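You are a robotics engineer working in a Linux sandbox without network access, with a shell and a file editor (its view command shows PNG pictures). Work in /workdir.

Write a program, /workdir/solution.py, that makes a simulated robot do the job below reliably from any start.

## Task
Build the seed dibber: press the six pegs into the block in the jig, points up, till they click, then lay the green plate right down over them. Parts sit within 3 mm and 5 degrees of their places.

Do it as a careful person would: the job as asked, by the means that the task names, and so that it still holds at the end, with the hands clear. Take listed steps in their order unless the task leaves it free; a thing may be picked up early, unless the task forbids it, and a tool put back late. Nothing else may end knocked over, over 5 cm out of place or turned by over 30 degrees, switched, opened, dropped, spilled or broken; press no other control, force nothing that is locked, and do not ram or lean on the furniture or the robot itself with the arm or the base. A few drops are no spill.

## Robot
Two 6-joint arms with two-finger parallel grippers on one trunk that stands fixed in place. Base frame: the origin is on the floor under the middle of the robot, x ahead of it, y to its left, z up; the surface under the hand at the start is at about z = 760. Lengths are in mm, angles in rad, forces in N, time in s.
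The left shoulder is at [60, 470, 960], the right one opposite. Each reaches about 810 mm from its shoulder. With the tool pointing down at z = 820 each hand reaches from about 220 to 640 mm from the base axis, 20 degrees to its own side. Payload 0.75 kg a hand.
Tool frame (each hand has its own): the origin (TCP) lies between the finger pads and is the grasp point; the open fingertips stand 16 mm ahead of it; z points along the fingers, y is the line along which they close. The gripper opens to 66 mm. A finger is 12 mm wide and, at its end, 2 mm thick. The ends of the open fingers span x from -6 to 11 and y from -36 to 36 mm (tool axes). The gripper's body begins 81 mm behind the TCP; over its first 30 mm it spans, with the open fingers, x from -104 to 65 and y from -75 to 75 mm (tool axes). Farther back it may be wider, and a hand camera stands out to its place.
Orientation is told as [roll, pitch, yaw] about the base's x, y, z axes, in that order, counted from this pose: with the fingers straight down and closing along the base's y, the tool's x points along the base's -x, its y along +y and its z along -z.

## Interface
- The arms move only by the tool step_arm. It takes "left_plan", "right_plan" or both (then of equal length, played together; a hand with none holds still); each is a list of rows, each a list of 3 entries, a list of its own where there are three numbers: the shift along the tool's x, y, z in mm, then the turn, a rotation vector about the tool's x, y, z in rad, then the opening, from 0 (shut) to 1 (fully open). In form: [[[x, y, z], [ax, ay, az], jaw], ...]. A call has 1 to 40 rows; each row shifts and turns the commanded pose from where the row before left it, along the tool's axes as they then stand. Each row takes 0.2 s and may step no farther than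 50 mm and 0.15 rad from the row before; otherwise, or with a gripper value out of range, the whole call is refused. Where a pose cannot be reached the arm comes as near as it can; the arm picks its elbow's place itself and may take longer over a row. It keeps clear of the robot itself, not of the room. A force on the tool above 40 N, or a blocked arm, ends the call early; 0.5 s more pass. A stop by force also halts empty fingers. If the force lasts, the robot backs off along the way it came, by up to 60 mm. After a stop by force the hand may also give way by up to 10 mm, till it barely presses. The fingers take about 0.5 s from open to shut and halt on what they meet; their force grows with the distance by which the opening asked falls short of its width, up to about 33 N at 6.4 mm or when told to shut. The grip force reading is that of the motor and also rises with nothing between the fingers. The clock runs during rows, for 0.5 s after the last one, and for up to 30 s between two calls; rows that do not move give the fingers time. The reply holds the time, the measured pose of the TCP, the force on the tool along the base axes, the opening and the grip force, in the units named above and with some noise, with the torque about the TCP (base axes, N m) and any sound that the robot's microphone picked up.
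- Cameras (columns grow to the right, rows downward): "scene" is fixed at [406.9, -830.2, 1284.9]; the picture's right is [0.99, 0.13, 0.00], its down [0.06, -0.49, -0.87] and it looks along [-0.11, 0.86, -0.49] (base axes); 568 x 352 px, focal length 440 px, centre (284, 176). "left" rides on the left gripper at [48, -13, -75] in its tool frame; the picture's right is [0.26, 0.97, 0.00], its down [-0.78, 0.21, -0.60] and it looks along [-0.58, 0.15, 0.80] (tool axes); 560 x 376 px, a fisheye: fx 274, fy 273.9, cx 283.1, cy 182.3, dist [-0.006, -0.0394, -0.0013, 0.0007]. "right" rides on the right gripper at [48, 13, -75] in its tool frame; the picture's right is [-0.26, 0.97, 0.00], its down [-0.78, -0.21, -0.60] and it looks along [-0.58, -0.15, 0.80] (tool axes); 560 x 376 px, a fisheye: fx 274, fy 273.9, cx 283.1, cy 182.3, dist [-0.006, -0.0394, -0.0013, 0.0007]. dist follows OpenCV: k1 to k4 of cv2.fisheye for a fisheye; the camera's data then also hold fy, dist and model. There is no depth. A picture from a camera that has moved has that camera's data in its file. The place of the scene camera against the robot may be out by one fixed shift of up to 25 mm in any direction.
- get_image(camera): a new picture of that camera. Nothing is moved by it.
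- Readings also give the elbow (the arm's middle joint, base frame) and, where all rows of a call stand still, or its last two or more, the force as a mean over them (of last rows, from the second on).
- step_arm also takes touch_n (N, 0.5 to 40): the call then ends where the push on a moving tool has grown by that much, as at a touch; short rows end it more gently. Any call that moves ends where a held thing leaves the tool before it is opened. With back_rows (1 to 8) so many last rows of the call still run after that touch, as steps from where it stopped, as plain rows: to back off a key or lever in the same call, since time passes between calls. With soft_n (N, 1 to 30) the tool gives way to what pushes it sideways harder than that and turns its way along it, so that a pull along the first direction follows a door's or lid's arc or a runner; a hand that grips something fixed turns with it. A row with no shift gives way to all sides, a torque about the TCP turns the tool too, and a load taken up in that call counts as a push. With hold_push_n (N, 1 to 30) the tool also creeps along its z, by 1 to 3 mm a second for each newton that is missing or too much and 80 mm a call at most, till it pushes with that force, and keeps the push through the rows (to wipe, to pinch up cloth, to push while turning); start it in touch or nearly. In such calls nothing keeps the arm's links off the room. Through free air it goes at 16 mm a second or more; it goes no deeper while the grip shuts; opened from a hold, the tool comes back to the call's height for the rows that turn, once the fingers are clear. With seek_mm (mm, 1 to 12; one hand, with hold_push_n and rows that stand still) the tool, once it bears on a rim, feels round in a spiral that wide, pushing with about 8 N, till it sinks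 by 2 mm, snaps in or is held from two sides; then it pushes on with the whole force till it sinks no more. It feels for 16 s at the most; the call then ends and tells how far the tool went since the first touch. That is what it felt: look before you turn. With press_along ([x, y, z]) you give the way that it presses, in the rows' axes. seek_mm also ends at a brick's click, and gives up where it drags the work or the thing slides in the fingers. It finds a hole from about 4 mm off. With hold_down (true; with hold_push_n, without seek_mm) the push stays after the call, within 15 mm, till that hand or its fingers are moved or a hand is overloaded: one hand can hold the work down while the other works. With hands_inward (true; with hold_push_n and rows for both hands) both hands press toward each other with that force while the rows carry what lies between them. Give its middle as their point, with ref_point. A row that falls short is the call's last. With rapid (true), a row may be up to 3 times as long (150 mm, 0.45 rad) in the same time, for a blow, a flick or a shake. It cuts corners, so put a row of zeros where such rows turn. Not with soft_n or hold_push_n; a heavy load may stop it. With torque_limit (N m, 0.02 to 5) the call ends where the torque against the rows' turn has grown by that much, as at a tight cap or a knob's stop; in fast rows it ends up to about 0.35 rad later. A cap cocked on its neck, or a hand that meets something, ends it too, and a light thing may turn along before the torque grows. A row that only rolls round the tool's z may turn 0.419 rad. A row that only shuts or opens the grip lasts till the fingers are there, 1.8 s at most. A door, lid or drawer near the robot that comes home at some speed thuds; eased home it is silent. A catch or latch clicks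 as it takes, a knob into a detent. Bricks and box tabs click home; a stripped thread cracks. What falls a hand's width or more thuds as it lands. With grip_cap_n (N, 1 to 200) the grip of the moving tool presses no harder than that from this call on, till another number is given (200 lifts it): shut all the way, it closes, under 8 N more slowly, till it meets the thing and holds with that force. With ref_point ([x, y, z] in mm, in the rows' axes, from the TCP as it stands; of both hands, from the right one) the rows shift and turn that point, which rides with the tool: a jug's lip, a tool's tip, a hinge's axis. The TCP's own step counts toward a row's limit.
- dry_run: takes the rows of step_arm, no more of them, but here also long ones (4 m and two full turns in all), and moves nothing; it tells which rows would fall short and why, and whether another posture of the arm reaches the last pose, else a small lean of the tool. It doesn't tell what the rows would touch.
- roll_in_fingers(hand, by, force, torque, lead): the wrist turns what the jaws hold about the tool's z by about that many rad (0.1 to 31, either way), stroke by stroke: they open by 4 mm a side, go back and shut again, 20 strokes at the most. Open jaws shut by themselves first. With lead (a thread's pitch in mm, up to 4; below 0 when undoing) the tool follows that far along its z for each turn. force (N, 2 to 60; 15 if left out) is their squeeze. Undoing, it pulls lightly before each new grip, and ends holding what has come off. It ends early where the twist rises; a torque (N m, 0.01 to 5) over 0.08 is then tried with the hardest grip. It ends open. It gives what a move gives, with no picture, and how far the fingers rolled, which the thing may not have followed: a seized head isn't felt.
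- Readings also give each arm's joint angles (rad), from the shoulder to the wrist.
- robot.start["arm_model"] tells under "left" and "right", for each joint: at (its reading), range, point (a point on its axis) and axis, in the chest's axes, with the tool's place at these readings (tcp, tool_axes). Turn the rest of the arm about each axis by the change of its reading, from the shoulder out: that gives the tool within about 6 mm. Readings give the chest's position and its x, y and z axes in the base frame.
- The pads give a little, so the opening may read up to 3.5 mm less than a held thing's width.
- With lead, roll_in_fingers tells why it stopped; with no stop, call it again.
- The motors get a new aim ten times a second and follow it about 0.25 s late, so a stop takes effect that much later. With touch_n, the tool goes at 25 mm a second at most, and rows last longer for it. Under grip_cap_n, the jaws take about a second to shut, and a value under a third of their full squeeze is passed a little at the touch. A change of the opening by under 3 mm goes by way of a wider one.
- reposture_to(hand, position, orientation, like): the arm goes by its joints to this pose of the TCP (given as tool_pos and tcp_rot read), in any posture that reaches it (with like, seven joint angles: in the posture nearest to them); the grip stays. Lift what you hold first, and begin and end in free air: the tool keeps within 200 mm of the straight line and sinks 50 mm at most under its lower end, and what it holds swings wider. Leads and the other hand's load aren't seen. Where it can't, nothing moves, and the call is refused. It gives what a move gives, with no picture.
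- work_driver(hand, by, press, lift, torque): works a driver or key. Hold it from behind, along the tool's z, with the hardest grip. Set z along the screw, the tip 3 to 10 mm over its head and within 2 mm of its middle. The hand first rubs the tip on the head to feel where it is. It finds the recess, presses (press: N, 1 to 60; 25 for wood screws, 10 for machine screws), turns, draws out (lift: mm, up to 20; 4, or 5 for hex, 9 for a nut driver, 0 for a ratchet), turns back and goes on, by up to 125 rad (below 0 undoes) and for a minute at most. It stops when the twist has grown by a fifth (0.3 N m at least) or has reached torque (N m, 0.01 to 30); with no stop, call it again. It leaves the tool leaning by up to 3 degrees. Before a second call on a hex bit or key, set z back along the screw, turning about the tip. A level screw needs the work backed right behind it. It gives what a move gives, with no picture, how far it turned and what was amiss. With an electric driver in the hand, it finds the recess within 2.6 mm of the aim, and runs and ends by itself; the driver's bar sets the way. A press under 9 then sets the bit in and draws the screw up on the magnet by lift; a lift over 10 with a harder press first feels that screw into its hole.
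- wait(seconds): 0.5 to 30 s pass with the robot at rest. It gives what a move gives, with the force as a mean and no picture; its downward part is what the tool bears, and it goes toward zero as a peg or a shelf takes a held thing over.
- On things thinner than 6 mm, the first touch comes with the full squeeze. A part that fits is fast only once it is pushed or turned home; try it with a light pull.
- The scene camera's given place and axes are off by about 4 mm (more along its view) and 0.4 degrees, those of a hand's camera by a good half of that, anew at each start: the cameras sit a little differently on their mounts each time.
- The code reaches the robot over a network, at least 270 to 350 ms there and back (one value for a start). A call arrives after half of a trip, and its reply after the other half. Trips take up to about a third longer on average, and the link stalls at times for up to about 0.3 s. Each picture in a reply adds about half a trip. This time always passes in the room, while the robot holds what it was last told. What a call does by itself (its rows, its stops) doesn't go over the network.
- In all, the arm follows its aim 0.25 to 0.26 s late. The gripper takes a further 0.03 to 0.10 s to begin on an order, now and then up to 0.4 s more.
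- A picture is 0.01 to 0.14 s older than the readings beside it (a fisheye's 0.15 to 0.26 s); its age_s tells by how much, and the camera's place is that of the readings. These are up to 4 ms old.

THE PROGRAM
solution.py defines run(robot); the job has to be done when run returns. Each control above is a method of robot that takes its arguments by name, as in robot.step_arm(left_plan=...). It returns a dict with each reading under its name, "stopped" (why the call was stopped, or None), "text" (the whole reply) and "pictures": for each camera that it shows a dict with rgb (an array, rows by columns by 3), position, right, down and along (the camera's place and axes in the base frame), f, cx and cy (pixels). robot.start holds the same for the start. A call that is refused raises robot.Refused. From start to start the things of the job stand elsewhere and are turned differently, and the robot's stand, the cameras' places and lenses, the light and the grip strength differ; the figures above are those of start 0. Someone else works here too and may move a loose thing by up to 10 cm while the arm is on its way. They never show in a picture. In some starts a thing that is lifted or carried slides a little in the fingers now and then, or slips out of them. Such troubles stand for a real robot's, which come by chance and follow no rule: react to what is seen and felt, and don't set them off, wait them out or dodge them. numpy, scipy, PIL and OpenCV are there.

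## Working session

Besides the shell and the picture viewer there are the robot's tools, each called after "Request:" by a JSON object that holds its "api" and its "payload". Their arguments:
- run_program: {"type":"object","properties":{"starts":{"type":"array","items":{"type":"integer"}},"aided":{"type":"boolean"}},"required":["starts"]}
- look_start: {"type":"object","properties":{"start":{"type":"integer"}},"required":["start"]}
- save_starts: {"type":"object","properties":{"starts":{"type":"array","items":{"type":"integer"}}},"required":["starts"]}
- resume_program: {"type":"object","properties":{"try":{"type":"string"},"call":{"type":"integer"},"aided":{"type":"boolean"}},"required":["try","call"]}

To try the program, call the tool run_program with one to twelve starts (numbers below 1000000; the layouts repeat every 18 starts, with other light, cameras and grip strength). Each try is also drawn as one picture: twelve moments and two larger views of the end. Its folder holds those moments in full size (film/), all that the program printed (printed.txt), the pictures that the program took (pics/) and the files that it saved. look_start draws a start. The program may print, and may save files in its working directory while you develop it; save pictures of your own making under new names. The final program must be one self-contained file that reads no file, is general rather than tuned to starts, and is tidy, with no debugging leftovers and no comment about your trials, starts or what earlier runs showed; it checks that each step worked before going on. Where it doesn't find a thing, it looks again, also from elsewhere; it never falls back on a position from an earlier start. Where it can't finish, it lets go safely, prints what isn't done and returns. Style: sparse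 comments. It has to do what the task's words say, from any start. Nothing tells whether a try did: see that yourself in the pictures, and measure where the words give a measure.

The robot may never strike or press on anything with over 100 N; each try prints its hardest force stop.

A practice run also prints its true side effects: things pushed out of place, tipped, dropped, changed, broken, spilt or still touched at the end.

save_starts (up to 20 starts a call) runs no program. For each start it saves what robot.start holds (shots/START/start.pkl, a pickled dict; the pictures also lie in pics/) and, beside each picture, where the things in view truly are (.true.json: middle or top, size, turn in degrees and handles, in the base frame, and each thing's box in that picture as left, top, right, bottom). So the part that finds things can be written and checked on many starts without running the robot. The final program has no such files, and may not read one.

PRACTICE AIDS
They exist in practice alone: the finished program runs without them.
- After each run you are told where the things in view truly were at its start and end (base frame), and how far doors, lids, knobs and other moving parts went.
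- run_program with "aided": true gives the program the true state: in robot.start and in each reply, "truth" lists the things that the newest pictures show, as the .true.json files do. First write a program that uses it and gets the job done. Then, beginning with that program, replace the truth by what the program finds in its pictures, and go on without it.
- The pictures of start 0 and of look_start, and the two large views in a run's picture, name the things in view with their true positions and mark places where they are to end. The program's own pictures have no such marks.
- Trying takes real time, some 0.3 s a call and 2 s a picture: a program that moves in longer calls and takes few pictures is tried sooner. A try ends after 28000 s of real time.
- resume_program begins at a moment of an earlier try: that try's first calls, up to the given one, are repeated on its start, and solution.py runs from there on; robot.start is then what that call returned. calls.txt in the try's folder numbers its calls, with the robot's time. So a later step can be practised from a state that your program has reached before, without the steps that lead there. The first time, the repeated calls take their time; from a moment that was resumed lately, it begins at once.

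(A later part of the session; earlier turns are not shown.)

View /workdir/pics/m1.png

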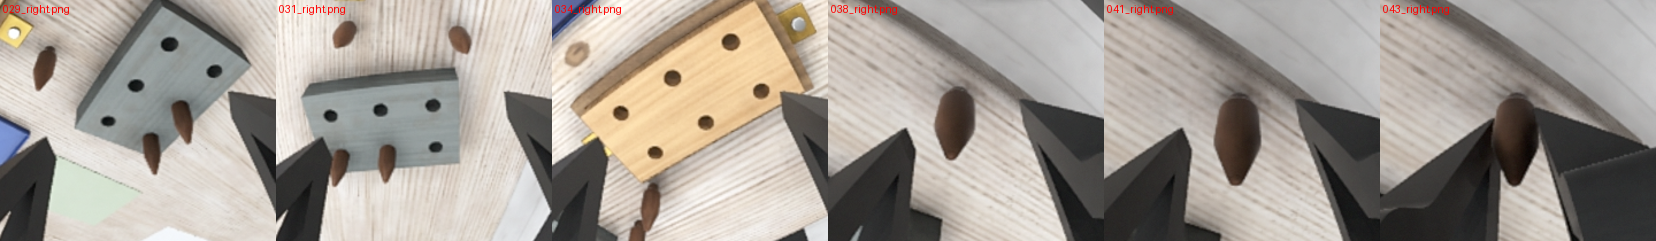

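```bash
cd /workdir; ls; ls dev runs; wc -l dev/*.py; cat dev/geo.py
```

```text
dev
lay.py
pics
runs
shots
solution.py
start0
dev:
a1.py
a2.py
a3.py
a4.py
a5.py
a6.py
a7.py
a8.py
arm.py
cal.pkl
calib.py
devtools.py
exp2.py
exp3.py
exp5.py
exp6.py
geo.py
job0.py
mont.py
pegs.py
t1.py
t2.py
t3.py
t4.py
v0.py

runs:
002_start1
003_start10
003_start20
003_start4
004_start10
005_start9
006_start9
007_start11
008_start11
009_start11
   25 dev/a1.py
   46 dev/a2.py
   32 dev/a3.py
   11 dev/a4.py
   16 dev/a5.py
   17 dev/a6.py
   48 dev/a7.py
   20 dev/a8.py
  148 dev/arm.py
  311 dev/calib.py
   13 dev/devtools.py
   40 dev/exp2.py
   26 dev/exp3.py
   14 dev/exp5.py
   24 dev/exp6.py
  119 dev/geo.py
   83 dev/job0.py
   10 dev/mont.py
  178 dev/pegs.py
   20 dev/t1.py
   17 dev/t2.py
   33 dev/t3.py
   20 dev/t4.py
   48 dev/v0.py
 1319 total
import itertools
import math

import cv2
import numpy as np
from scipy import ndimage
from scipy.optimize import least_squares
from scipy.spatial.transform import Rotation

X, Y, Z = np.eye(3)
DOWN = np.diag([-1.0, 1.0, -1.0])


def rot(v):
    return cv2.Rodrigues(np.asarray(v, float))[0]


def rotvec(R):
    return Rotation.from_matrix(R).as_rotvec()


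def unit(v):
    return v / np.linalg.norm(v, axis=-1, keepdims=True)


def norm(v):
    return np.linalg.norm(v, axis=-1)


def wrap(a, period=2 * math.pi):
    return (a + period / 2) % period - period / 2


def pose(p=(0, 0, 0), R=np.eye(3)):
    T = np.eye(4)
    T[:3, :3], T[:3, 3] = R, p
    return T


def inv(T):
    return pose(-T[:3, :3].T @ T[:3, 3], T[:3, :3].T)


def apply(T, pts):
    return np.asarray(pts, float) @ T[:3, :3].T + T[:3, 3]


UPPER, FORE, HAND, BEND = 305.85, 300.0, 199.74, 0.19596
LINK_TO_TOOL = np.array([[0.0, 0, 1], [0, 1, 0], [-1, 0, 0]])


def chain(shoulder, q):
    R0 = rot(Z * q[0])
    elbow = shoulder + R0 @ [math.sin(q[1] + BEND), 0, math.cos(q[1] + BEND)] * UPPER
    R2 = R0 @ rot(Y * (q[1] + q[2] - math.pi / 2))
    wrist = elbow + R2[:, 0] * FORE
    R4 = R2 @ rot(X * q[3]) @ rot(Y * q[4])
    T = pose(wrist + R4[:, 0] * HAND, R4 @ rot(X * q[5]) @ LINK_TO_TOOL)
    axes = np.array([Z, R0[:, 1], R0[:, 1], R2[:, 0], R4[:, 1], R4[:, 0]])
    points = np.array([shoulder, shoulder, elbow, wrist, wrist, wrist])
    return T, axes, points


def fk(shoulder, q):
    return chain(shoulder, q)[0]


def jacobian(shoulder, q):
    T, axes, points = chain(shoulder, q)
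    return np.hstack([np.cross(axes, T[:3, 3] - points), axes]).T


def ik(shoulder, T):
    w = T[:3, 3] - HAND * T[:3, 2] - shoulder
    d = norm(w)
    if not 150 < d < UPPER + FORE + 3:
        return None
    a = math.atan2(w[1], w[0])
    knee = math.acos(min((d * d - UPPER ** 2 - FORE ** 2) / (2 * UPPER * FORE), 1))
    q1 = math.acos(w[2] / d) - math.atan2(FORE * math.sin(knee), UPPER + FORE * math.cos(knee)) - BEND
    q2 = knee + BEND
    M = (rot(Z * a) @ rot(Y * (q1 + q2 - math.pi / 2))).T @ T[:3, :3] @ LINK_TO_TOOL.T
    return np.array([a, q1, q2, math.atan2(M[1, 0], -M[2, 0]), math.acos(np.clip(M[0, 0], -1, 1)),
                     math.atan2(M[0, 1], M[0, 2])])


def read_pose(reply, side):
    return pose(reply[side + "_tool_pos"], Rotation.from_euler("xyz", reply[side + "_tcp_rot"]).as_matrix() @ DOWN)


class Lens:
    def __init__(self, pic):
        self.f = np.array([pic["f"], pic.get("fy", pic["f"])])
        self.c = np.array([pic["cx"], pic["cy"]])
        self.k = pic.get("dist")
        self.angles = np.linspace(0, 1.4, 1401)
        self.radii = self.radius(self.angles)

    def radius(self, t):
        if self.k is None:
            return np.tan(t)
        s = t * t
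        return t * (1 + s * (self.k[0] + s * (self.k[1] + s * (self.k[2] + s * self.k[3]))))

    def project(self, P):
        r = np.hypot(P[..., 0], P[..., 1]) + 1e-9
        t = np.minimum(np.arctan2(r, P[..., 2]), 1.4)
        return P[..., :2] * (self.radius(t) / r)[..., None] * self.f + self.c

    def rays(self, px):
        m = (np.asarray(px, float) - self.c) / self.f
        r = norm(m) + 1e-9
        t = np.interp(r, self.radii, self.angles)
        return np.concatenate([m * (np.sin(t) / r)[..., None], np.cos(t)[..., None]], -1)


def cam_pose(pic):
    R = np.array([pic["right"], pic["down"], pic["along"]], float).T
    return pose(pic["position"], Rotation.from_matrix(R).as_matrix())
```

```bash
cd /workdir; cat dev/calib.py
```

```text
TABLE = 760.0
SIDES = ("left", "right")
MOUNT = {"left": pose([47.7, -12.65, -75.05], rot([-0.5436, -0.4189, 1.2652])),
         "right": pose([47.7, 12.65, -75.05], rot([-0.448, -0.5828, 1.7602]))}
FINGER_EDGES = np.array([[(-1.4, -0.17, 16), (-12.0, 2.7, -14)], [(8.28, -0.17, 16), (-1.4, -0.17, 16)],
                         [(14.38, 14.63, -14), (8.28, 1.96, 16)]])


class Board:
    """A flat part with two rows of three holes."""

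    def __init__(self, name, index, size, top, pitch, bore):
        self.name, self.size, self.top, self.bore = name, np.array(size, float), TABLE + top, bore
        self.holes = np.array([[i * pitch[0], j * pitch[1] / 2, 0] for i in (-1, 0, 1) for j in (-1, 1)], float)
        self.slot = slice(3 * index, 3 * index + 3)

    def contrast(self, img):
        return np.maximum(img[..., 1] - img[..., 0], 0) + 5 if self is PLATE else img[..., 1]

    def coloured(self, c):
        r, g, b = np.moveaxis(c, -1, 0)
        if self is BLOCK:
            return (r > 110) & (b < 0.8 * r) & (g > 0.6 * r) & (b < 0.87 * g)
        if self is PLATE:
            return (g > 1.2 * r + 5) & (g > 1.15 * b)
        return (g > 45) & (r < 1.17 * g) & (r > 0.75 * g) & (abs(b - g) < 0.22 * g)


BLOCK = Board("block", 0, (128, 64, 30), 30, (40, 36), 5.4)
RACK = Board("rack", 1, (126, 84, 26), 26, (42, 42), 6.3)
PLATE = Board("plate", 2, (120, 59, 10), 28, (40, 36), 8.25)
BOARDS = (BLOCK, RACK, PLATE)


def sample(img, px):
    px = np.asarray(px, np.float32)
    flat = px.reshape(-1, px.shape[-2], 2)
    return cv2.remap(img, flat[..., 0], flat[..., 1], cv2.INTER_LINEAR).reshape(px.shape[:-1] + img.shape[2:])


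def circle(n):
    t = np.arange(n) * 2 * math.pi / n
    return np.c_[np.cos(t), np.sin(t), np.zeros(n)]


def edge_offsets(profiles, steps):
    slope = np.gradient(profiles, axis=1)
    near = abs(steps - steps[slope.argmax(1), None]) < 2.6
    weight = np.maximum(slope - 0.4 * slope.max(1, keepdims=True), 0) * near + 1e-9
    return weight @ steps / weight.sum(1)


def rigid_fit(a, b):
    p, q = (a - a.mean(0))[:, :2], (b - b.mean(0))[:, :2]
    R = rot(Z * math.atan2((p[:, 0] * q[:, 1] - p[:, 1] * q[:, 0]).sum(), (p * q).sum()))
    return pose(b.mean(0) - R @ a.mean(0), R)


def heading(T):
    return math.atan2(T[1, 0], T[0, 0])


def derivative(f, x, step=1e-3):
    y = f(x)
    return y, np.array([f(x + d) - y for d in np.eye(len(x)) * step]).T / step


class View:
    def __init__(self, side, pic, q, opening):
        self.side, self.q, self.opening = side, q, opening
        self.img = pic["rgb"].astype(np.float32)
        self.smooth = cv2.GaussianBlur(self.img, (0, 0), 0.8)
        self.linear = 255 * (self.img / 255) ** 2.2
        self.lens = Lens(pic)
        self.cam = cam_pose(pic)
        self.tool = None
        self.marks, self.finger_marks, self.cache = [], None, {}

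    def pixels(self, pts):
        return self.lens.project(apply(inv(self.cam), pts))

    def on_plane(self, px, origin, normal=Z):
        d = self.lens.rays(px) @ self.cam[:3, :3].T
        return self.cam[:3, 3] + d * ((origin - self.cam[:3, 3]) @ normal / np.minimum(d @ normal, -1e-3))[..., None]

    def spots(self, board):
        """Pixels of the round dark spots that are ringed by the board's colour."""
        key = board is PLATE
        if key not in self.cache:
            self.cache[key] = found = []
            g = board.contrast(self.smooth)
            for size, level in ((17, 0.55), (55, 0.55), (55, 0.33)):
                dark = g < level * cv2.morphologyEx(g, cv2.MORPH_CLOSE, np.ones((size, size), np.uint8))
                for c in cv2.findContours(dark.astype(np.uint8), cv2.RETR_LIST, cv2.CHAIN_APPROX_NONE)[0]:
                    area = cv2.contourArea(c)
                    if not 12 < area < 3000 or len(c) < 8:
                        continue
                    mid, axes, turn = cv2.fitEllipse(c)
                    oval = abs(area - math.pi * axes[0] * axes[1] / 4) < 0.1 * area and axes[0] > 0.35 * axes[1]
                    if oval and all(norm(p - mid) > 4 for p, _ in found):
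                        ring = circle(24) * [axes[0] * 0.55 + 2, axes[1] * 0.55 + 2, 0] @ rot(-Z * math.radians(turn))
                        found.append((np.array(mid), np.median(sample(self.smooth, ring[:, :2] + mid), 0)))
        return np.array([p for p, colour in self.cache[key] if board.coloured(colour)]).reshape(-1, 2)

    def hole(self, board, centre, R=np.eye(3)):
        """The exact middle of a hole near centre, or None if its rim isn't seen clearly."""
        img, ring, radius = board.contrast(self.linear), circle(32), board.bore
        steps = np.arange(-3.5, 3.6, 0.25)
        for _ in range(4):
            px = self.pixels(centre + radius * ring @ R.T)
            along = np.roll(px, -1, 0) - np.roll(px, 1, 0)
            out = unit(np.c_[-along[:, 1], along[:, 0]] + 1e-9)
            profiles = sample(img, px[:, None] + out[:, None] * steps[:, None])
            bright = profiles[:, 14:].max(1)
            clear = bright - profiles[:, 2] > 0.3 * np.median(bright)
            if clear.sum() < 28:
                return None
            edge = self.on_plane(px + out * edge_offsets(profiles, steps)[:, None], centre, R[:, 2])
            A, b = (ring + Z)[clear], norm(edge - centre)[clear]
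            x = np.linalg.lstsq(A, b, rcond=None)[0]
            centre, radius = centre + R[:, :2] @ x[:2], x[2]
            if abs(radius - board.bore) > 2:
                return None
        return centre if abs(radius / board.bore - 0.99) < 0.08 and np.std(A @ x - b) < 0.35 else None

    def holes(self, board):
        guesses = self.on_plane(self.spots(board), Z * board.top)
        found = [self.hole(board, c) for c in guesses if norm(c - self.cam[:3, 3]) < 480]
        return np.array([c for c in found if c is not None]).reshape(-1, 3)

    def face_score(self, board, T, holes):
        """How well the colour round the given holes fills the board's face at T."""
        colour = np.median(sample(self.smooth, self.pixels(holes[:, None] + circle(8) * (board.bore + 2))), (0, 1))
        face = np.array([[u, v, 0] for u in np.linspace(-0.45, 0.45, 13) for v in np.linspace(-0.42, 0.42, 7)])
        face = face * board.size
        face = face[norm(face[:, None] - board.holes).min(1) > board.bore + 3]
        seen = sample(self.smooth, self.pixels(apply(T, face)))
        like = board.coloured(seen) & (abs(np.log((seen[:, 1] + 1) / colour[1])) < 0.3)
        return like.mean() - 2 * (~like & (seen[:, 2] > 1.15 * colour[2])).mean()

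    def find_board(self, board, holes, tolerance):
        fits = {}
        for i, j in itertools.combinations(range(len(holes)), 2):
            for a, b in itertools.permutations(range(6), 2):
                if a < 3 and abs(norm(holes[i] - holes[j]) - norm(board.holes[a] - board.holes[b])) < 2 * tolerance:
                    gaps = norm(apply(rigid_fit(board.holes[[a, b]], holes[[i, j]]), board.holes)[:, None] - holes)
                    match = np.where(gaps.min(1) < tolerance, gaps.argmin(1), -1)
                    hit = match >= 0
                    if hit.sum() >= 3 and tuple(match) not in fits and tuple(match[::-1]) not in fits:
                        T = rigid_fit(board.holes[hit], holes[match[hit]])
                        face = self.face_score(board, T, holes[match[hit]])
                        fits[tuple(match)] = (0.2 * hit.sum() + face, T)
        ranked = sorted(fits.values(), key=lambda f: -f[0])
        if ranked and ranked[0][0] > 1.25 and (len(ranked) == 1 or ranked[0][0] > ranked[1][0] + 0.25):
            return ranked[0][1]
        return None


class Calibration:
    """Joint errors, camera mounts and board places, estimated together from holes and fingertips in the pictures."""

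    ARM_SPREAD = np.r_[15, 15, 15, 40, 30, 50, 0.1, 2, 4, 15, 12, 4, [8] * 12, 2.5, 2.5, 3, 4, 4, 4, 2]
    PLAY = np.array([0.8, 0.8, 1.2, 2.0, 2.0, 3.0])

    def __init__(self, shoulders):
        self.shoulders = shoulders
        n = len(self.ARM_SPREAD)
        self.slots = {side: slice(9 + i * n, 9 + (i + 1) * n) for i, side in enumerate(SIDES)}
        self.x, self.prior = np.zeros(9 + 2 * n), np.zeros(9 + 2 * n)
        self.cov = np.diag(np.r_[[50] * 9, self.ARM_SPREAD, self.ARM_SPREAD] ** 2)
        self.known, self.pending, self.settled = set(), [], False

    def place(self, board, x=None):
        p = (self.x if x is None else x)[board.slot]
        return pose([p[0], p[1], board.top], rot(Z * p[2] / 50))

    def tool(self, side, q, x=None):
        p = (self.x if x is None else x)[self.slots[side]]
        fore, bent = q[1] + q[2], math.sin(q[4])
        wrist = 0.55 * (math.sin(fore) * math.cos(q[4]) * math.cos(q[3]) + math.cos(fore) * bent)
        elbow = 3.1 * math.sin(fore) + wrist
        load = [0, elbow + 5.4 * math.sin(q[1] + BEND) - 7, elbow - 3, -0.55 * math.sin(fore) * bent * math.sin(q[3]),
                wrist, 0]
        error = p[:6] + p[6:12] * load + p[12:18] * np.sin(q) + p[18:24] * np.cos(q)
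        return fk(self.shoulders[side] + Z * p[30], q + error / 1000)

    def mount(self, side, x=None):
        p = (self.x if x is None else x)[self.slots[side]]
        return MOUNT[side] @ pose(p[24:27], rot(p[27:30] / 1000))

    def joints(self, side, T):
        """Motor angles that truly put the tool at T."""
        shoulder = self.shoulders[side]
        q = want = ik(shoulder, T)
        for _ in range(3):
            got = None if q is None else ik(shoulder, self.tool(side, q))
            if got is None:
                return None
            q = q + wrap(want - got)
        return q

    def residuals(self, view, x, play):
        mount = self.mount(view.side, x)
        out = [np.zeros(0)]
        if view.marks:
            places = {board: self.place(board, x) for board in {m[0] for m in view.marks}}
            pts = [apply(places[board], board.holes[i]) for board, i, _ in view.marks]
            cam = self.tool(view.side, view.q + play / 1000, x) @ mount
            out.append((view.lens.project(apply(inv(cam), pts)) - [m[2] for m in view.marks]).ravel() / 0.15)
        if view.finger_marks:
            pts, px, normals = view.finger_marks
            out.append(((view.lens.project(apply(inv(mount), pts)) - px) * normals).sum(1) / 1.2)
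        return np.concatenate(out)

    def solve(self, views, rounds):
        x, plays, prior_info = self.x.copy(), [np.zeros(6) for _ in views], np.linalg.inv(self.cov)
        for k in range(rounds):
            H, g, steps = prior_info.copy(), prior_info @ (self.prior - x), []
            for view, play in zip(views, plays):
                used = np.r_[0:9, self.slots[view.side]]

                def errors(d):
                    moved = x.copy()
                    moved[used] += d[6:]
                    return self.residuals(view, moved, play + d[:6])
                r, J = derivative(errors, np.zeros(6 + len(used)))
                weight = 1 / np.sqrt(1 + (r / 2) ** 2) if k > 1 else np.ones(len(r))
                r, P, J = r * weight, J[:, :6] * weight[:, None], J[:, 6:] * weight[:, None]
                r = r - P @ play
                W = np.linalg.inv(np.eye(len(r)) + P * self.PLAY ** 2 @ P.T)
                H[np.ix_(used, used)] += J.T @ W @ J
                g[used] -= J.T @ W @ r
                steps.append((used, r, J, (P * self.PLAY ** 2).T @ W))
            dx = np.linalg.solve(H, g)
            x = x + dx
            plays = [-gain @ (r + J @ dx[used]) for used, r, J, gain in steps]
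        return x, np.linalg.inv(H), plays

    def locate(self, view, play=0):
        view.tool = self.tool(view.side, view.q + play / 1000)
        view.cam = view.tool @ self.mount(view.side)

    def loosen(self, board, spread, T=None):
        if T is not None:
            self.x[board.slot] = self.prior[board.slot] = T[0, 3], T[1, 3], heading(T) * 50
        self.cov[board.slot, board.slot] += np.eye(3) * spread ** 2

    def mark_fingers(self, view):
        pts, along = [], []
        for sign in (-1, 1):
            for (a, b), n in zip(FINGER_EDGES, (8, 4, 8)):
                for u in np.linspace(0, 1, n + 4)[2:-2]:
                    pts.append((a + (b - a) * u + Y * view.opening / 2) * [1, sign, 1])
                    along.append(unit(b - a) * [sign, 1, sign])
        pts, to_cam = np.array(pts), inv(self.mount(view.side))
        px = view.lens.project(apply(to_cam, pts))
        t = unit(view.lens.project(apply(to_cam, pts + along)) - px)
        out = np.c_[-t[:, 1], t[:, 0]]
        reach = 4 if any(v.side == view.side for v in self.pending) else 15
        steps = np.arange(-reach, reach + 0.1, 0.25)
        profiles = sample(view.img.max(2), px[:, None] + out[:, None] * steps[:, None])
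        offset = edge_offsets(profiles, steps)
        edge = px + out * offset[:, None]
        inner, outer = (sample(view.smooth, edge + out * d) for d in (-3, 3))
        clear = (inner.max(1) < 65) & (np.ptp(inner, axis=1) < 14) & (outer.max(1) > inner.max(1) + 70)
        clear &= abs(offset) < reach - 1.5
        if clear.sum() > 10:
            view.finger_marks = pts[clear], edge[clear], out[clear]

    def mark_holes(self, view, board):
        holes = view.holes(board)
        if not len(holes):
            return
        trusted = self.settled or sum(v.side == view.side and len(v.marks) > 4 for v in self.pending) > 2
        tolerance = 2.5 if self.settled else 5.0

        def pairs(T):
            gaps = norm(apply(T, board.holes)[:, None] - holes)
            return [(board, i, view.pixels(holes[gaps[i].argmin()])) for i in range(6) if gaps[i].min() < tolerance]
        old = self.place(board)
        marks = pairs(old) if trusted and board in self.known else []
        T = view.find_board(board, holes, tolerance) if len(marks) < len(holes) else None
        if T is not None and len(pairs(T)) > len(marks):
            if T[:3, 0] @ old[:3, 0] < 0:
                T = T @ pose(R=rot(Z * math.pi))
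            if trusted or board not in self.known or norm(T[:3, 3] - old[:3, 3]) > 70:
                for v in self.pending:
                    v.marks = [m for m in v.marks if m[0] is not board]
                self.loosen(board, 50, T)
                self.known.add(board)
            marks = pairs(T)
        view.marks += marks

    def add(self, view, boards=BOARDS):
        self.locate(view)
        for board in boards:
            self.mark_holes(view, board)
        if not self.settled:
            self.mark_fingers(view)
        self.pending.append(view)
        self.x, cov, plays = self.solve(self.pending, 4)
        for v, play in zip(self.pending, plays):
            self.locate(v, play)
        self.posterior = cov
        if self.settled:
            self.settle()

    def settle(self):
        self.prior, self.cov, self.pending, self.settled = self.x.copy(), self.posterior, [], True
```

```bash
cd /workdir; cat dev/pegs.py dev/arm.py
```

```text
PEG_LENGTH, TENON, PEG_RADIUS = 52.0, 12.0, 7.5
PEG_PARTS = (((0, 4.1), (1.2, 5.0), (TENON, 5.0)), ((TENON, PEG_RADIUS), (32, PEG_RADIUS), (PEG_LENGTH, 1.7)))
STATIONS = np.linspace(3, 49, 12)
STATION_RADII = np.interp(STATIONS, *np.array(PEG_PARTS[0] + PEG_PARTS[1]).T)


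class Peg:
    def __init__(self, foot, axis=Z):
        self.foot, self.axis = np.array(foot, float), unit(np.array(axis, float))

    def at(self, height):
        return self.foot + np.multiply.outer(height, self.axis)

    def moved(self, T):
        return Peg(apply(T, self.foot), T[:3, :3] @ self.axis)

    def frame(self):
        side = unit(np.cross(self.axis, X) if abs(self.axis[2]) > 0.7 else np.cross(Z, self.axis))
        return pose(self.foot, np.c_[np.cross(side, self.axis), side, self.axis])

    @property
    def tilt(self):
        return math.degrees(math.acos(min(self.axis[2], 1)))


def masks(view):
    """Where the picture has the pegs' colour, and where fingers or the lens' rim hide the room."""
    if "masks" not in view.cache:
        grid = np.stack(np.meshgrid(np.arange(260, 520, 10), np.arange(-400, 300, 10), [TABLE]), -1).reshape(-1, 3)
        c = sample(view.smooth, view.pixels(grid))
        c = c[(c.min(1) > 120) & (c[:, 2] > 0.7 * c[:, 0]) & (c.max(1) < 248)]
        c = c[c[:, 1] >= np.percentile(c[:, 1], 40)] if len(c) > 20 else np.array([[1.08, 1, 0.92]])
        r, g, b = np.moveaxis(view.smooth / np.median(c / c[:, 1:2], 0) + 2, -1, 0)
        red, yellow = np.log(r / g), np.log(g / b)
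        peg = ((red > 0.15) & (yellow < 1.08 * red) & (g < 125)).astype(np.uint8)
        blind = ((red < 0.08) & (view.smooth.max(2) < 70)).astype(np.uint8)
        blind = cv2.morphologyEx(blind, cv2.MORPH_OPEN, np.ones((5, 5), np.uint8))
        labels = cv2.connectedComponents(blind)[1]
        blind = cv2.dilate(blind * np.isin(labels, np.r_[labels[-1], labels[0, 0], labels[0, -1]]), np.ones((5, 5)))
        blind[[0, -1]] = blind[:, [0, -1]] = 1
        view.cache["masks"] = cv2.medianBlur(peg, 3), blind
    return view.cache["masks"]


def hidden(view, pts, boxes):
    out = sample(1 - masks(view)[1], view.pixels(pts)) == 0
    for T, size in boxes:
        p, eye = apply(inv(T), pts), apply(inv(T), view.cam[:3, 3])
        d = eye - p + 1e-9
        a, b = (size * [-0.5, -0.5, -1] - p) / d, (size * [0.5, 0.5, 0] - p) / d
        out |= np.maximum(np.minimum(a, b).max(-1), 1e-4) < np.maximum(a, b).min(-1)
    return out


def hulls(view, peg):
    out = []
    for part in PEG_PARTS:
        pts = np.vstack([circle(40) * r + Z * h for h, r in part])
        px = view.pixels(apply(peg.frame(), pts)).astype(np.float32)
        order = cv2.convexHull(px, returnPoints=False).ravel()
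        out.append((pts[order], px[order]))
    return out


def outline(view, peg):
    """Points of the peg's silhouette in its own frame, with their outward directions in the picture."""
    parts, pts, normals = hulls(view, peg), [], []
    for (corners, px), (_, other) in zip(parts, parts[::-1]):
        sides = np.roll(px, -1, 0) - px + 1e-9
        ends = np.cumsum(norm(sides))
        for s in np.arange(0, ends[-1], max(2.0, ends[-1] / 60)):
            i = int(np.searchsorted(ends, s))
            u = 1 - (ends[i] - s) / norm(sides[i])
            if cv2.pointPolygonTest(other, (px[i] + u * sides[i]).tolist(), True) < -1:
                pts.append(corners[i] * (1 - u) + corners[(i + 1) % len(px)] * u)
                normals.append([sides[i, 1], -sides[i, 0]])
    return np.array(pts).reshape(-1, 3), unit(np.array(normals).reshape(-1, 2))


def outline_edges(view, peg, boxes, reach):
    pts, out = outline(view, peg)
    if not len(pts):
        return pts, out, out, 0
    world = apply(peg.frame(), pts)
    px, steps = view.pixels(world), np.arange(-reach, reach + 0.1, 0.25)
    green = view.linear[..., 1]
    profiles = sample(green, px[:, None] + out[:, None] * steps[:, None])
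    first = np.gradient(np.log(profiles + 6), axis=1).argmax(1)
    window = np.clip(np.arange(len(steps)), first[:, None] - 8, first[:, None] + 12)
    offset = edge_offsets(np.take_along_axis(profiles, window, 1), steps)
    edge = px + out * offset[:, None]
    inner, outer = (sample(green, edge + out * d) for d in (-2.5, 2))
    near_peg = sample(cv2.dilate(masks(view)[0], np.ones((5, 5))), edge - 2 * out) > 0
    open_ = ~hidden(view, world, boxes) & (sample(masks(view)[1], edge) == 0)
    good = open_ & near_peg & (outer > 1.8 * inner + 8) & (abs(offset) < reach - 0.8)
    return pts[good], edge[good], out[good], open_.sum()


def fit_peg(views, peg, boxes, spread, reaches=(6, 4, 3)):
    """Fits the silhouette. spread: how far x, y, z (mm) and the two tilts (rad) may be off."""
    T, x, spread = peg.frame() @ pose(Z * 22), np.zeros(5), np.array(spread, float)

    def frame(x):
        d = x * spread
        return pose(d[:3]) @ T @ pose(R=rot([d[3], d[4], 0])) @ pose(-Z * 22)
    for reach in reaches:
        now = Peg([0, 0, 0]).moved(frame(x))
        spin = inv(frame(x)) @ now.frame()
        edges = [outline_edges(v, now, boxes, reach) for v in views]

        def errors(x):
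            gaps = [((v.pixels(apply(frame(x) @ spin, p)) - e) * n).sum(1) for v, (p, e, n, _) in zip(views, edges)]
            gaps = np.concatenate(gaps) / 0.5
            return np.r_[x, np.sign(gaps) * np.sqrt(np.log1p(gaps ** 2))]
        result = least_squares(errors, x, max_nfev=12, x_scale="jac")
        x = result.x
    fitted = Peg([0, 0, 0]).moved(frame(x))
    fitted.support = int((abs(result.fun[5:]) < 1.1).sum())
    fitted.share = fitted.support / max(1, sum(e[3] for e in edges))
    fitted.doubt = np.sqrt(np.diag(np.linalg.inv(result.jac.T @ result.jac))) * spread
    return fitted


def find_pegs(views, boxes, known=()):
    """All pegs, in any attitude, that at least two of the views agree on, apart from the known ones."""
    axes = np.vstack([circle(n) * math.sin(t) + Z * math.cos(t)
                      for t, n in ((0, 1), (0.4, 8), (0.8, 12), (1.2, 16), (math.pi / 2, 24))])
    depth, left, blobs = [], [], []
    for view in views:
        peg, blind = masks(view)
        depth.append((ndimage.distance_transform_edt(peg | blind)
                      - ndimage.distance_transform_edt(1 - (peg | blind))).astype(np.float32))
        left.append(peg.copy())
        _, labels, stats, middles = cv2.connectedComponentsWithStats(peg)
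        for i in range(1, len(stats)):
            p = view.on_plane(middles[i], Z * (TABLE + 25))
            far = norm(p - view.cam[:3, 3])
            if far < 420 and 45 < stats[i, 4] * (far / view.lens.f[0]) ** 2 < 1100 and 200 < p[0] < 680:
                blobs.append((far, view, left[-1], np.nonzero(labels == i), middles[i]))

    def judge(feet, directions):
        pts = feet[:, None] + directions[:, None] * STATIONS[:, None]
        votes = []
        for view, inside, fresh in zip(views, depth, left):
            px, far = view.pixels(pts), norm(pts - view.cam[:3, 3])
            short = np.clip(0.6 * STATION_RADII - (sample(inside, px) + 0.7) * far / view.lens.f[0], 0, 9)
            score = sample(fresh, px) - short / 4
            votes.append((score * (~hidden(view, pts, boxes) & (far < 420))).mean(1))
        return np.array(votes)

    def explain(peg):
        for view, fresh in zip(views, left):
            for _, px in hulls(view, peg):
                cv2.fillConvexPoly(fresh, px.round().astype(np.int32), 0)
                cv2.polylines(fresh, [px.round().astype(np.int32)], True, 0, 3)
    for peg in known:
        explain(peg)
    found = []
    for _, view, fresh, area, middle in sorted(blobs, key=lambda b: b[0]):
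        if fresh[area].mean() < 0.7:
            continue
        centres = np.array([view.on_plane(middle, Z * (TABLE + h)) for h in np.arange(7.5, 56, 3)])
        directions = np.tile(axes, (len(centres), 1))
        feet = np.repeat(centres, len(axes), 0) - 25 * directions
        totals = judge(feet, directions).sum(0)
        best = totals.argmax()
        if totals[best] < 0.5:
            continue
        guess = Peg(feet[best], directions[best])
        guesses = [guess, Peg(guess.at(50), -guess.axis) if guess.tilt > 50 else Peg(guess.at(25) - 25 * Z)]
        peg = max((fit_peg(views, g, boxes, (5, 5, 5, 0.3, 0.3)) for g in guesses), key=lambda p: p.support)
        votes = judge(peg.foot[None], peg.axis[None])
        if (votes > 0.3).sum() >= 2 and votes.sum() > 0.8 and peg.share > 0.3:
            found.append(peg)
            explain(peg)
    return found


OPEN = 66.0


class Setback(Exception):
    pass


def attitude(azimuth, lean=0.0):
    """Tool axes with the camera facing along azimuth and the fingers leaning that way."""
    return rot(Z * azimuth) @ rot(-Y * lean) @ DOWN


def raised(T, height):
    return pose(Z * height) @ T


def box_points(xs, ys, zs, gap):
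    spans = [np.linspace(a, b, int((b - a) / gap) + 2) for a, b in (xs, ys, zs)]
    return np.stack(np.meshgrid(*spans), -1).reshape(-1, 3)


FINGER = np.vstack([box_points((-3 - 0.36 * h, 9 + 0.37 * h), (0, 2.5 + 0.36 * h), (16 - h, 16 - h), 7)[::2]
                    for h in range(0, 66, 5)])
BODY = np.vstack([box_points((-22, 24), (-75, 75), (-105, -75), 14), box_points((38, 65), (-24, 24), (-98, -68), 12),
                  box_points((-108, -60), (-22, 22), (-125, -92), 12),
                  box_points((-40, 40), (-35, 35), (-220, -110), 25)])


def hand_points(opening, held=None):
    finger = FINGER + Y * max(opening, 2 * PEG_RADIUS) / 2
    return np.vstack([finger, finger * [1, -1, 1], BODY] + ([] if held is None else [held]))


class Arm:
    FRICTION = np.array([2.5, 22, 8, 3, 4, 3]) / 1000

    def __init__(self, robot, side, cal):
        self.robot, self.side, self.cal, self.shoulder = robot, side, cal, cal.shoulders[side]
        self.reply, self.bias = robot.start, np.zeros(3)
        self.q = ik(self.shoulder, read_pose(self.reply, side))
        self.jaw = self.opening
        self.command, self.way = self.q.copy(), np.zeros(6)
        self.lag = np.c_[np.zeros(6), self.FRICTION]
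        self.lag_cov = np.array([np.diag([f + 0.002, 0.3 * f]) ** 2 for f in self.FRICTION])

    @property
    def tool(self):
        return self.cal.tool(self.side, self.q)

    @property
    def opening(self):
        return self.reply[self.side + "_grip_width"]

    @property
    def force(self):
        return np.array(self.reply.get(self.side + "_mean force", self.reply[self.side + "_contact_force"]))

    def view(self, pic=None):
        pic = pic or self.robot.get_image(camera=self.side)["pictures"][self.side]
        T = cam_pose(pic) @ inv(MOUNT[self.side])
        if not self.bias.any():
            self.bias = self.reply[self.side + "_tool_pos"] - T[:3, 3]
        self.q = ik(self.shoulder, T)
        view = View(self.side, pic, self.q, OPEN if self.opening > OPEN - 1 else self.opening)
        self.cal.locate(view)
        return view

    def play(self, commands, still=2, **options):
        """Sends motor commands as rows; False if the robot broke off."""
        poses = [fk(self.shoulder, q) for q in [self.command] + list(commands)]
        rows = []
        for a, b in zip(poses, poses[1:]):
            step = inv(a) @ b
            turn = rotvec(step[:3, :3])
            n = int(max(norm(step[:3, 3]) / 49, norm(turn) / 0.148)) + 1
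            rows += [(rot(-turn * i / n) @ step[:3, 3] / n, turn / n) for i in range(n)]
        rows += [(np.zeros(3), np.zeros(3))] * still
        rows = [[shift.tolist(), turn.tolist(), min(self.jaw / OPEN, 1.0)] for shift, turn in rows]
        self.command = commands[-1] if len(commands) else self.command
        for i in range(0, len(rows), 40):
            self.reply = self.robot.step_arm(**{self.side + "_plan": rows[i:i + 40]}, **options)
            self.q = ik(self.shoulder, pose(-self.bias) @ read_pose(self.reply, self.side))
            if self.reply["stopped"] or "out of reach" in self.reply["text"]:
                self.command, self.way, self.lag[:, 0] = self.q.copy(), np.zeros(6), 0
                return False
        return True

    def follow(self, path, **options):
        """Takes the motors along a path, leading each by what its friction holds back."""
        commands, turned_at, start = [], self.q.copy(), self.q
        for before, q in zip([self.q] + path, path):
            way = np.where(abs(q - before) > 2e-4, np.sign(q - before), self.way)
            turned_at, self.way = np.where(way != self.way, before, turned_at), way
            commands.append(q + self.lag[:, 0] + way * self.lag[:, 1])
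        if not self.play(commands, **options):
            return False
        for j in range(6):
            self.lag_cov[j, 0, 0] += 1e-5 * norm(self.q - start)
            if (self.q[j] - turned_at[j]) * self.way[j] > 0.006:
                h = np.array([1, self.way[j]])
                gain = self.lag_cov[j] @ h / (h @ self.lag_cov[j] @ h + 0.0015 ** 2)
                self.lag[j] += gain * (self.command[j] - self.q[j] - h @ self.lag[j])
                self.lag_cov[j] -= np.outer(gain, h @ self.lag_cov[j])
        return True

    def line(self, start, goal, step, turn_step=0.1):
        turn = rotvec(start[:3, :3].T @ goal[:3, :3])
        n = int(max(norm(goal[:3, 3] - start[:3, 3]) / step, norm(turn) / turn_step)) + 1
        path = [self.cal.joints(self.side, pose(start[:3, 3] * (1 - u) + goal[:3, 3] * u, start[:3, :3] @ rot(turn * u)))
                for u in np.arange(1, n + 1) / n]
        if any(q is None for q in path):
            raise Setback("a pose is out of reach")
        return path

    def move(self, goal, step=12, **options):
        return self.follow(self.line(self.tool, goal, step), **options)

    def reaches(self, T, stretch=0.45):
        q = self.cal.joints(self.side, T)
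        return (q is not None and q[1] < 1.16 and q[2] - BEND > stretch and abs(q[3]) < 2.0 and 0.35 < q[4] < 2.12
                and abs(q[5]) < 2.88)

    def bearing(self, point):
        return math.atan2(*(point - self.shoulder)[1::-1])

    def within_reach(self, T, stretch):
        inward = -rot(Z * self.bearing(T[:3, 3]))[:, 0]
        for d in range(0, 400, 4):
            if self.reaches(pose(inward * d) @ T, stretch):
                return pose(inward * d) @ T
        raise Setback("a pose is out of reach")

    def swing(self, goal, held=None):
        """Goes by the joints, without dipping below the lower end of the way."""
        end = self.cal.joints(self.side, goal)
        body = hand_points(self.jaw, held)
        floor = min(apply(T, body)[:, 2].min() for T in (self.tool, goal))
        n = int(max(norm(goal[:3, 3] - self.tool[:3, 3]) / 30, abs(end - self.q).max() / 0.13)) + 2
        path = []
        for u in np.r_[np.arange(1, n) / (n - 0.7), 1]:
            q = self.q + (end - self.q) * u
            T = self.cal.tool(self.side, q)
            T = raised(T, max(0, floor - apply(T, body)[:, 2].min()))
            path.append(self.cal.joints(self.side, T) if self.reaches(T, 0.2) else q)
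        if not self.follow(path):
            raise Setback("the %s arm was stopped on its way" % self.side)
```

```bash
cd /workdir; cat dev/job0.py dev/devtools.py dev/exp6.py dev/mont.py
```

```text
SAFE_HEIGHT = TABLE + 84


class Bench:
    """What is known of the things on the table, and the ways to look at them."""

    def __init__(self, robot):
        start = robot.start
        chest = np.round(start["chest position"])
        self.cal = Calibration({s: chest + start["arm_model"][s]["point"][1] for s in SIDES})
        self.left, self.right = self.arms = [Arm(robot, side, self.cal) for side in SIDES]
        self.robot, self.pegs, self.parked = robot, [], set()

    @property
    def boxes(self):
        return [(self.cal.place(b), b.size) for b in BOARDS if b in self.cal.known]

    def middle(self, board):
        return self.cal.place(board)[:3, 3]

    def holes(self, board):
        return apply(self.cal.place(board), board.holes)

    def above(self, T, opening, held=None):
        return raised(T, max(0, SAFE_HEIGHT - apply(T, hand_points(opening, held))[:, 2].min()))

    def rise(self, arm, held=None):
        goal = self.above(arm.tool, arm.jaw, held)
        if goal[2, 3] > arm.tool[2, 3] + 3:
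            arm.move(arm.within_reach(goal, 0.2))

    def park(self, arm):
        if arm not in self.parked:
            self.rise(arm)
            outward = np.sign(arm.shoulder[1])
            arm.swing(pose(arm.shoulder + [270, 40 * outward, 30], attitude(0)))
            self.parked.add(arm)

    def travel(self, arm, goal, held=None):
        self.park(self.left if arm is self.right else self.right)
        self.parked.discard(arm)
        self.rise(arm, held)
        arm.swing(goal, held)

    def snap(self, arm, boards=BOARDS):
        view = arm.view()
        self.cal.add(view, boards)
        return view

    def look(self, arm, target, turn, lean, distance):
        R, eye = attitude(arm.bearing(target) + turn, lean), MOUNT[arm.side][:3, 3]
        sight = unit(np.array([-0.36, -eye[1] / 120, 0.93]))
        arm.jaw = OPEN
        self.travel(arm, arm.within_reach(self.above(pose(target - R @ (eye + distance * sight), R), OPEN), 0.5))
        return self.snap(arm)

    def search(self, board):
        spots = [(self.right, 400, -120), (self.left, 400, 80), (self.right, 380, -330), (self.left, 380, 220),
                 (self.right, 300, -200), (self.left, 300, 50), (self.right, 500, -220), (self.right, 400, -480)]
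        spots.sort(key=lambda spot: (spot[0] is self.left) != (board is RACK))
        for turn, (arm, x, y) in itertools.product((0, 0.8), spots):
            if board not in self.cal.known:
                self.look(arm, np.array([x, y, board.top]), turn, 0.1, 270)
        if board not in self.cal.known:
            raise Setback("the %s was not found" % board.name)

    def survey(self):
        for arm in (self.right, self.left):
            self.cal.add(arm.view(self.robot.start["pictures"][arm.side]))
        self.search(BLOCK)
        self.search(RACK)
        for board, *how in ((RACK, 1.9, -0.2, 230), (RACK, 0.8, 0, 220), (RACK, 0, 0.45, 230), (BLOCK, 0, 0.3, 260),
                            (RACK, -0.8, -0.1, 220), (RACK, -1.9, 0.1, 220)):
            self.look(self.left, self.middle(board), *how)
        for board, *how in ((BLOCK, -1.5, 0, 190), (BLOCK, -0.3, -0.35, 190), (BLOCK, 0, 0.45, 200),
                            (RACK, 0, 0.3, 240), (RACK, 0.9, 0.1, 240), (BLOCK, 2.0, 0, 190)):
            self.look(self.right, self.middle(board), *how)
        self.search(PLATE)
        views = self.cal.pending
        self.cal.settle()
        self.pegs = find_pegs(views, self.boxes)

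import pickle,sys
np.set_printoptions(precision=1,suppress=True,linewidth=200)
def save(name,J,**kw):
    pickle.dump(dict(x=J.cal.x,cov=J.cal.cov,arms=[{k:v for k,v in a.__dict__.items() if k not in('robot','cal')} for a in J.arms],pegs=[(p.foot,p.axis) for p in J.pegs],model=J.robot.start['arm_model'],parked=[a in J.parked for a in J.arms],**kw),open(name+'.pkl','wb'))
    print('saved',name,J.right.reply['time'],J.left.reply['time'])
def load(robot,path,cls):
    d=pickle.load(open(path,'rb')); robot.start=dict(d['arms'][1]['reply'],arm_model=d['model']); J=cls(robot); cal=J.cal
    cal.x=d['x'];cal.prior=cal.x.copy();cal.cov=d['cov'];cal.settled=True;cal.known=set(BOARDS)
    for a,s in zip(J.arms,d['arms']): a.__dict__.update(s)
    J.pegs=[Peg(*p) for p in d['pegs']]; J.parked={a for a,p in zip(J.arms,d['parked']) if p}
    return J,d
def said(r): return [l for l in r['text'].split('\n') if not l.startswith(('left_','right_','chest','time','right joints','left joints'))]
def run(robot):
    J=Bench(robot); J.survey(); cal,R,boxes=J.cal,J.right,J.boxes; print([p.foot for p in J.pegs])
    save('s0',J)
    peg=min(J.pegs,key=lambda p:norm(p.foot-R.shoulder)); peg=Peg([*peg.at(22)[:2],TABLE])
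    Q=attitude(0.9)
    def goal(peg): return pose(peg.at(24)-Q@[2,0,10],Q)
    R.jaw=40; R.swing(pose(Z*70)@goal(peg))
    for z in (30,0):
        R.move(pose(Z*z)@goal(peg),4); v=R.view(); cal.add(v); peg=fit_peg([v],peg,boxes,(3,3,.01,1e-4,1e-4)); print(z,peg.foot,peg.support,peg.share,apply(inv(v.tool),peg.at(24)))
    R.jaw=0; R.play([],6); h0=peg.moved(inv(R.tool)); print(h0.at(24),h0.axis*57.3,said(R.reply))
    R.view()
    R.move(pose(Z*90)@R.tool,8); V=[R.view()]
    held=fit_peg(V,h0.moved(V[0].tool),boxes,(3,3,3,.1,.1)); h=held.moved(inv(V[0].tool)); print(h.at(24),h.axis*57.3,held.support,held.share,held.doubt*10,R.opening)
    def over(z):
        Rr=rot(np.cross(Q@h0.axis,Z))@Q
        return pose(J.holes(BLOCK)[2]+Z*z-Rr@h0.foot,Rr)
    def rep(t): print(t,R.tool[:3,3]-over(0)[:3,3],np.degrees(rotvec(R.tool[:3,:3]@over(0)[:3,:3].T)),R.force,R.opening,said(R.reply))
    R.move(over(55)); R.move(over(10),6); cal.add(R.view()); R.move(over(3),2); cal.add(R.view()); rep(3)
    save('s2',J,held=(h0.foot,h0.axis))
    q=cal.joints('right',over(3)); off=R.command-q
    for z in range(0,-37,-3):
        ok=R.play([cal.joints('right',over(z+d))+off for d in (2,1,0)]); rep(z)
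        if not ok or R.force[2]>30: break
    R.view()
import sys,glob
from PIL import Image,ImageDraw
d=sorted(glob.glob(f'/workdir/runs/{sys.argv[1]}*'))[-1]
F=sorted(glob.glob(d+'/pics/*.png')); sel=eval('F['+sys.argv[2]+']') if ':' in sys.argv[2] else [f for n in sys.argv[2].split(',') for f in F if f.split('/')[-1].startswith('%03d'%int(n))]
box=tuple(map(int,sys.argv[3].split(','))) if len(sys.argv)>3 else (0,0,560,376); z=float(sys.argv[4]) if len(sys.argv)>4 else 1
w,h=int((box[2]-box[0])*z),int((box[3]-box[1])*z); c=min(len(sel),max(1,1700//w))
W=Image.new('RGB',(w*c,h*((len(sel)+c-1)//c)))
for i,f in enumerate(sel):
    m=Image.open(f).convert('RGB').crop(box).resize((w,h),Image.BICUBIC).point(lambda v:255*(v/255)**0.75); ImageDraw.Draw(m).text((3,3),f.split('/')[-1],fill=(255,0,0)); W.paste(m,(w*(i%c),h*(i//c)))
W.save('/workdir/pics/m1.png')
```

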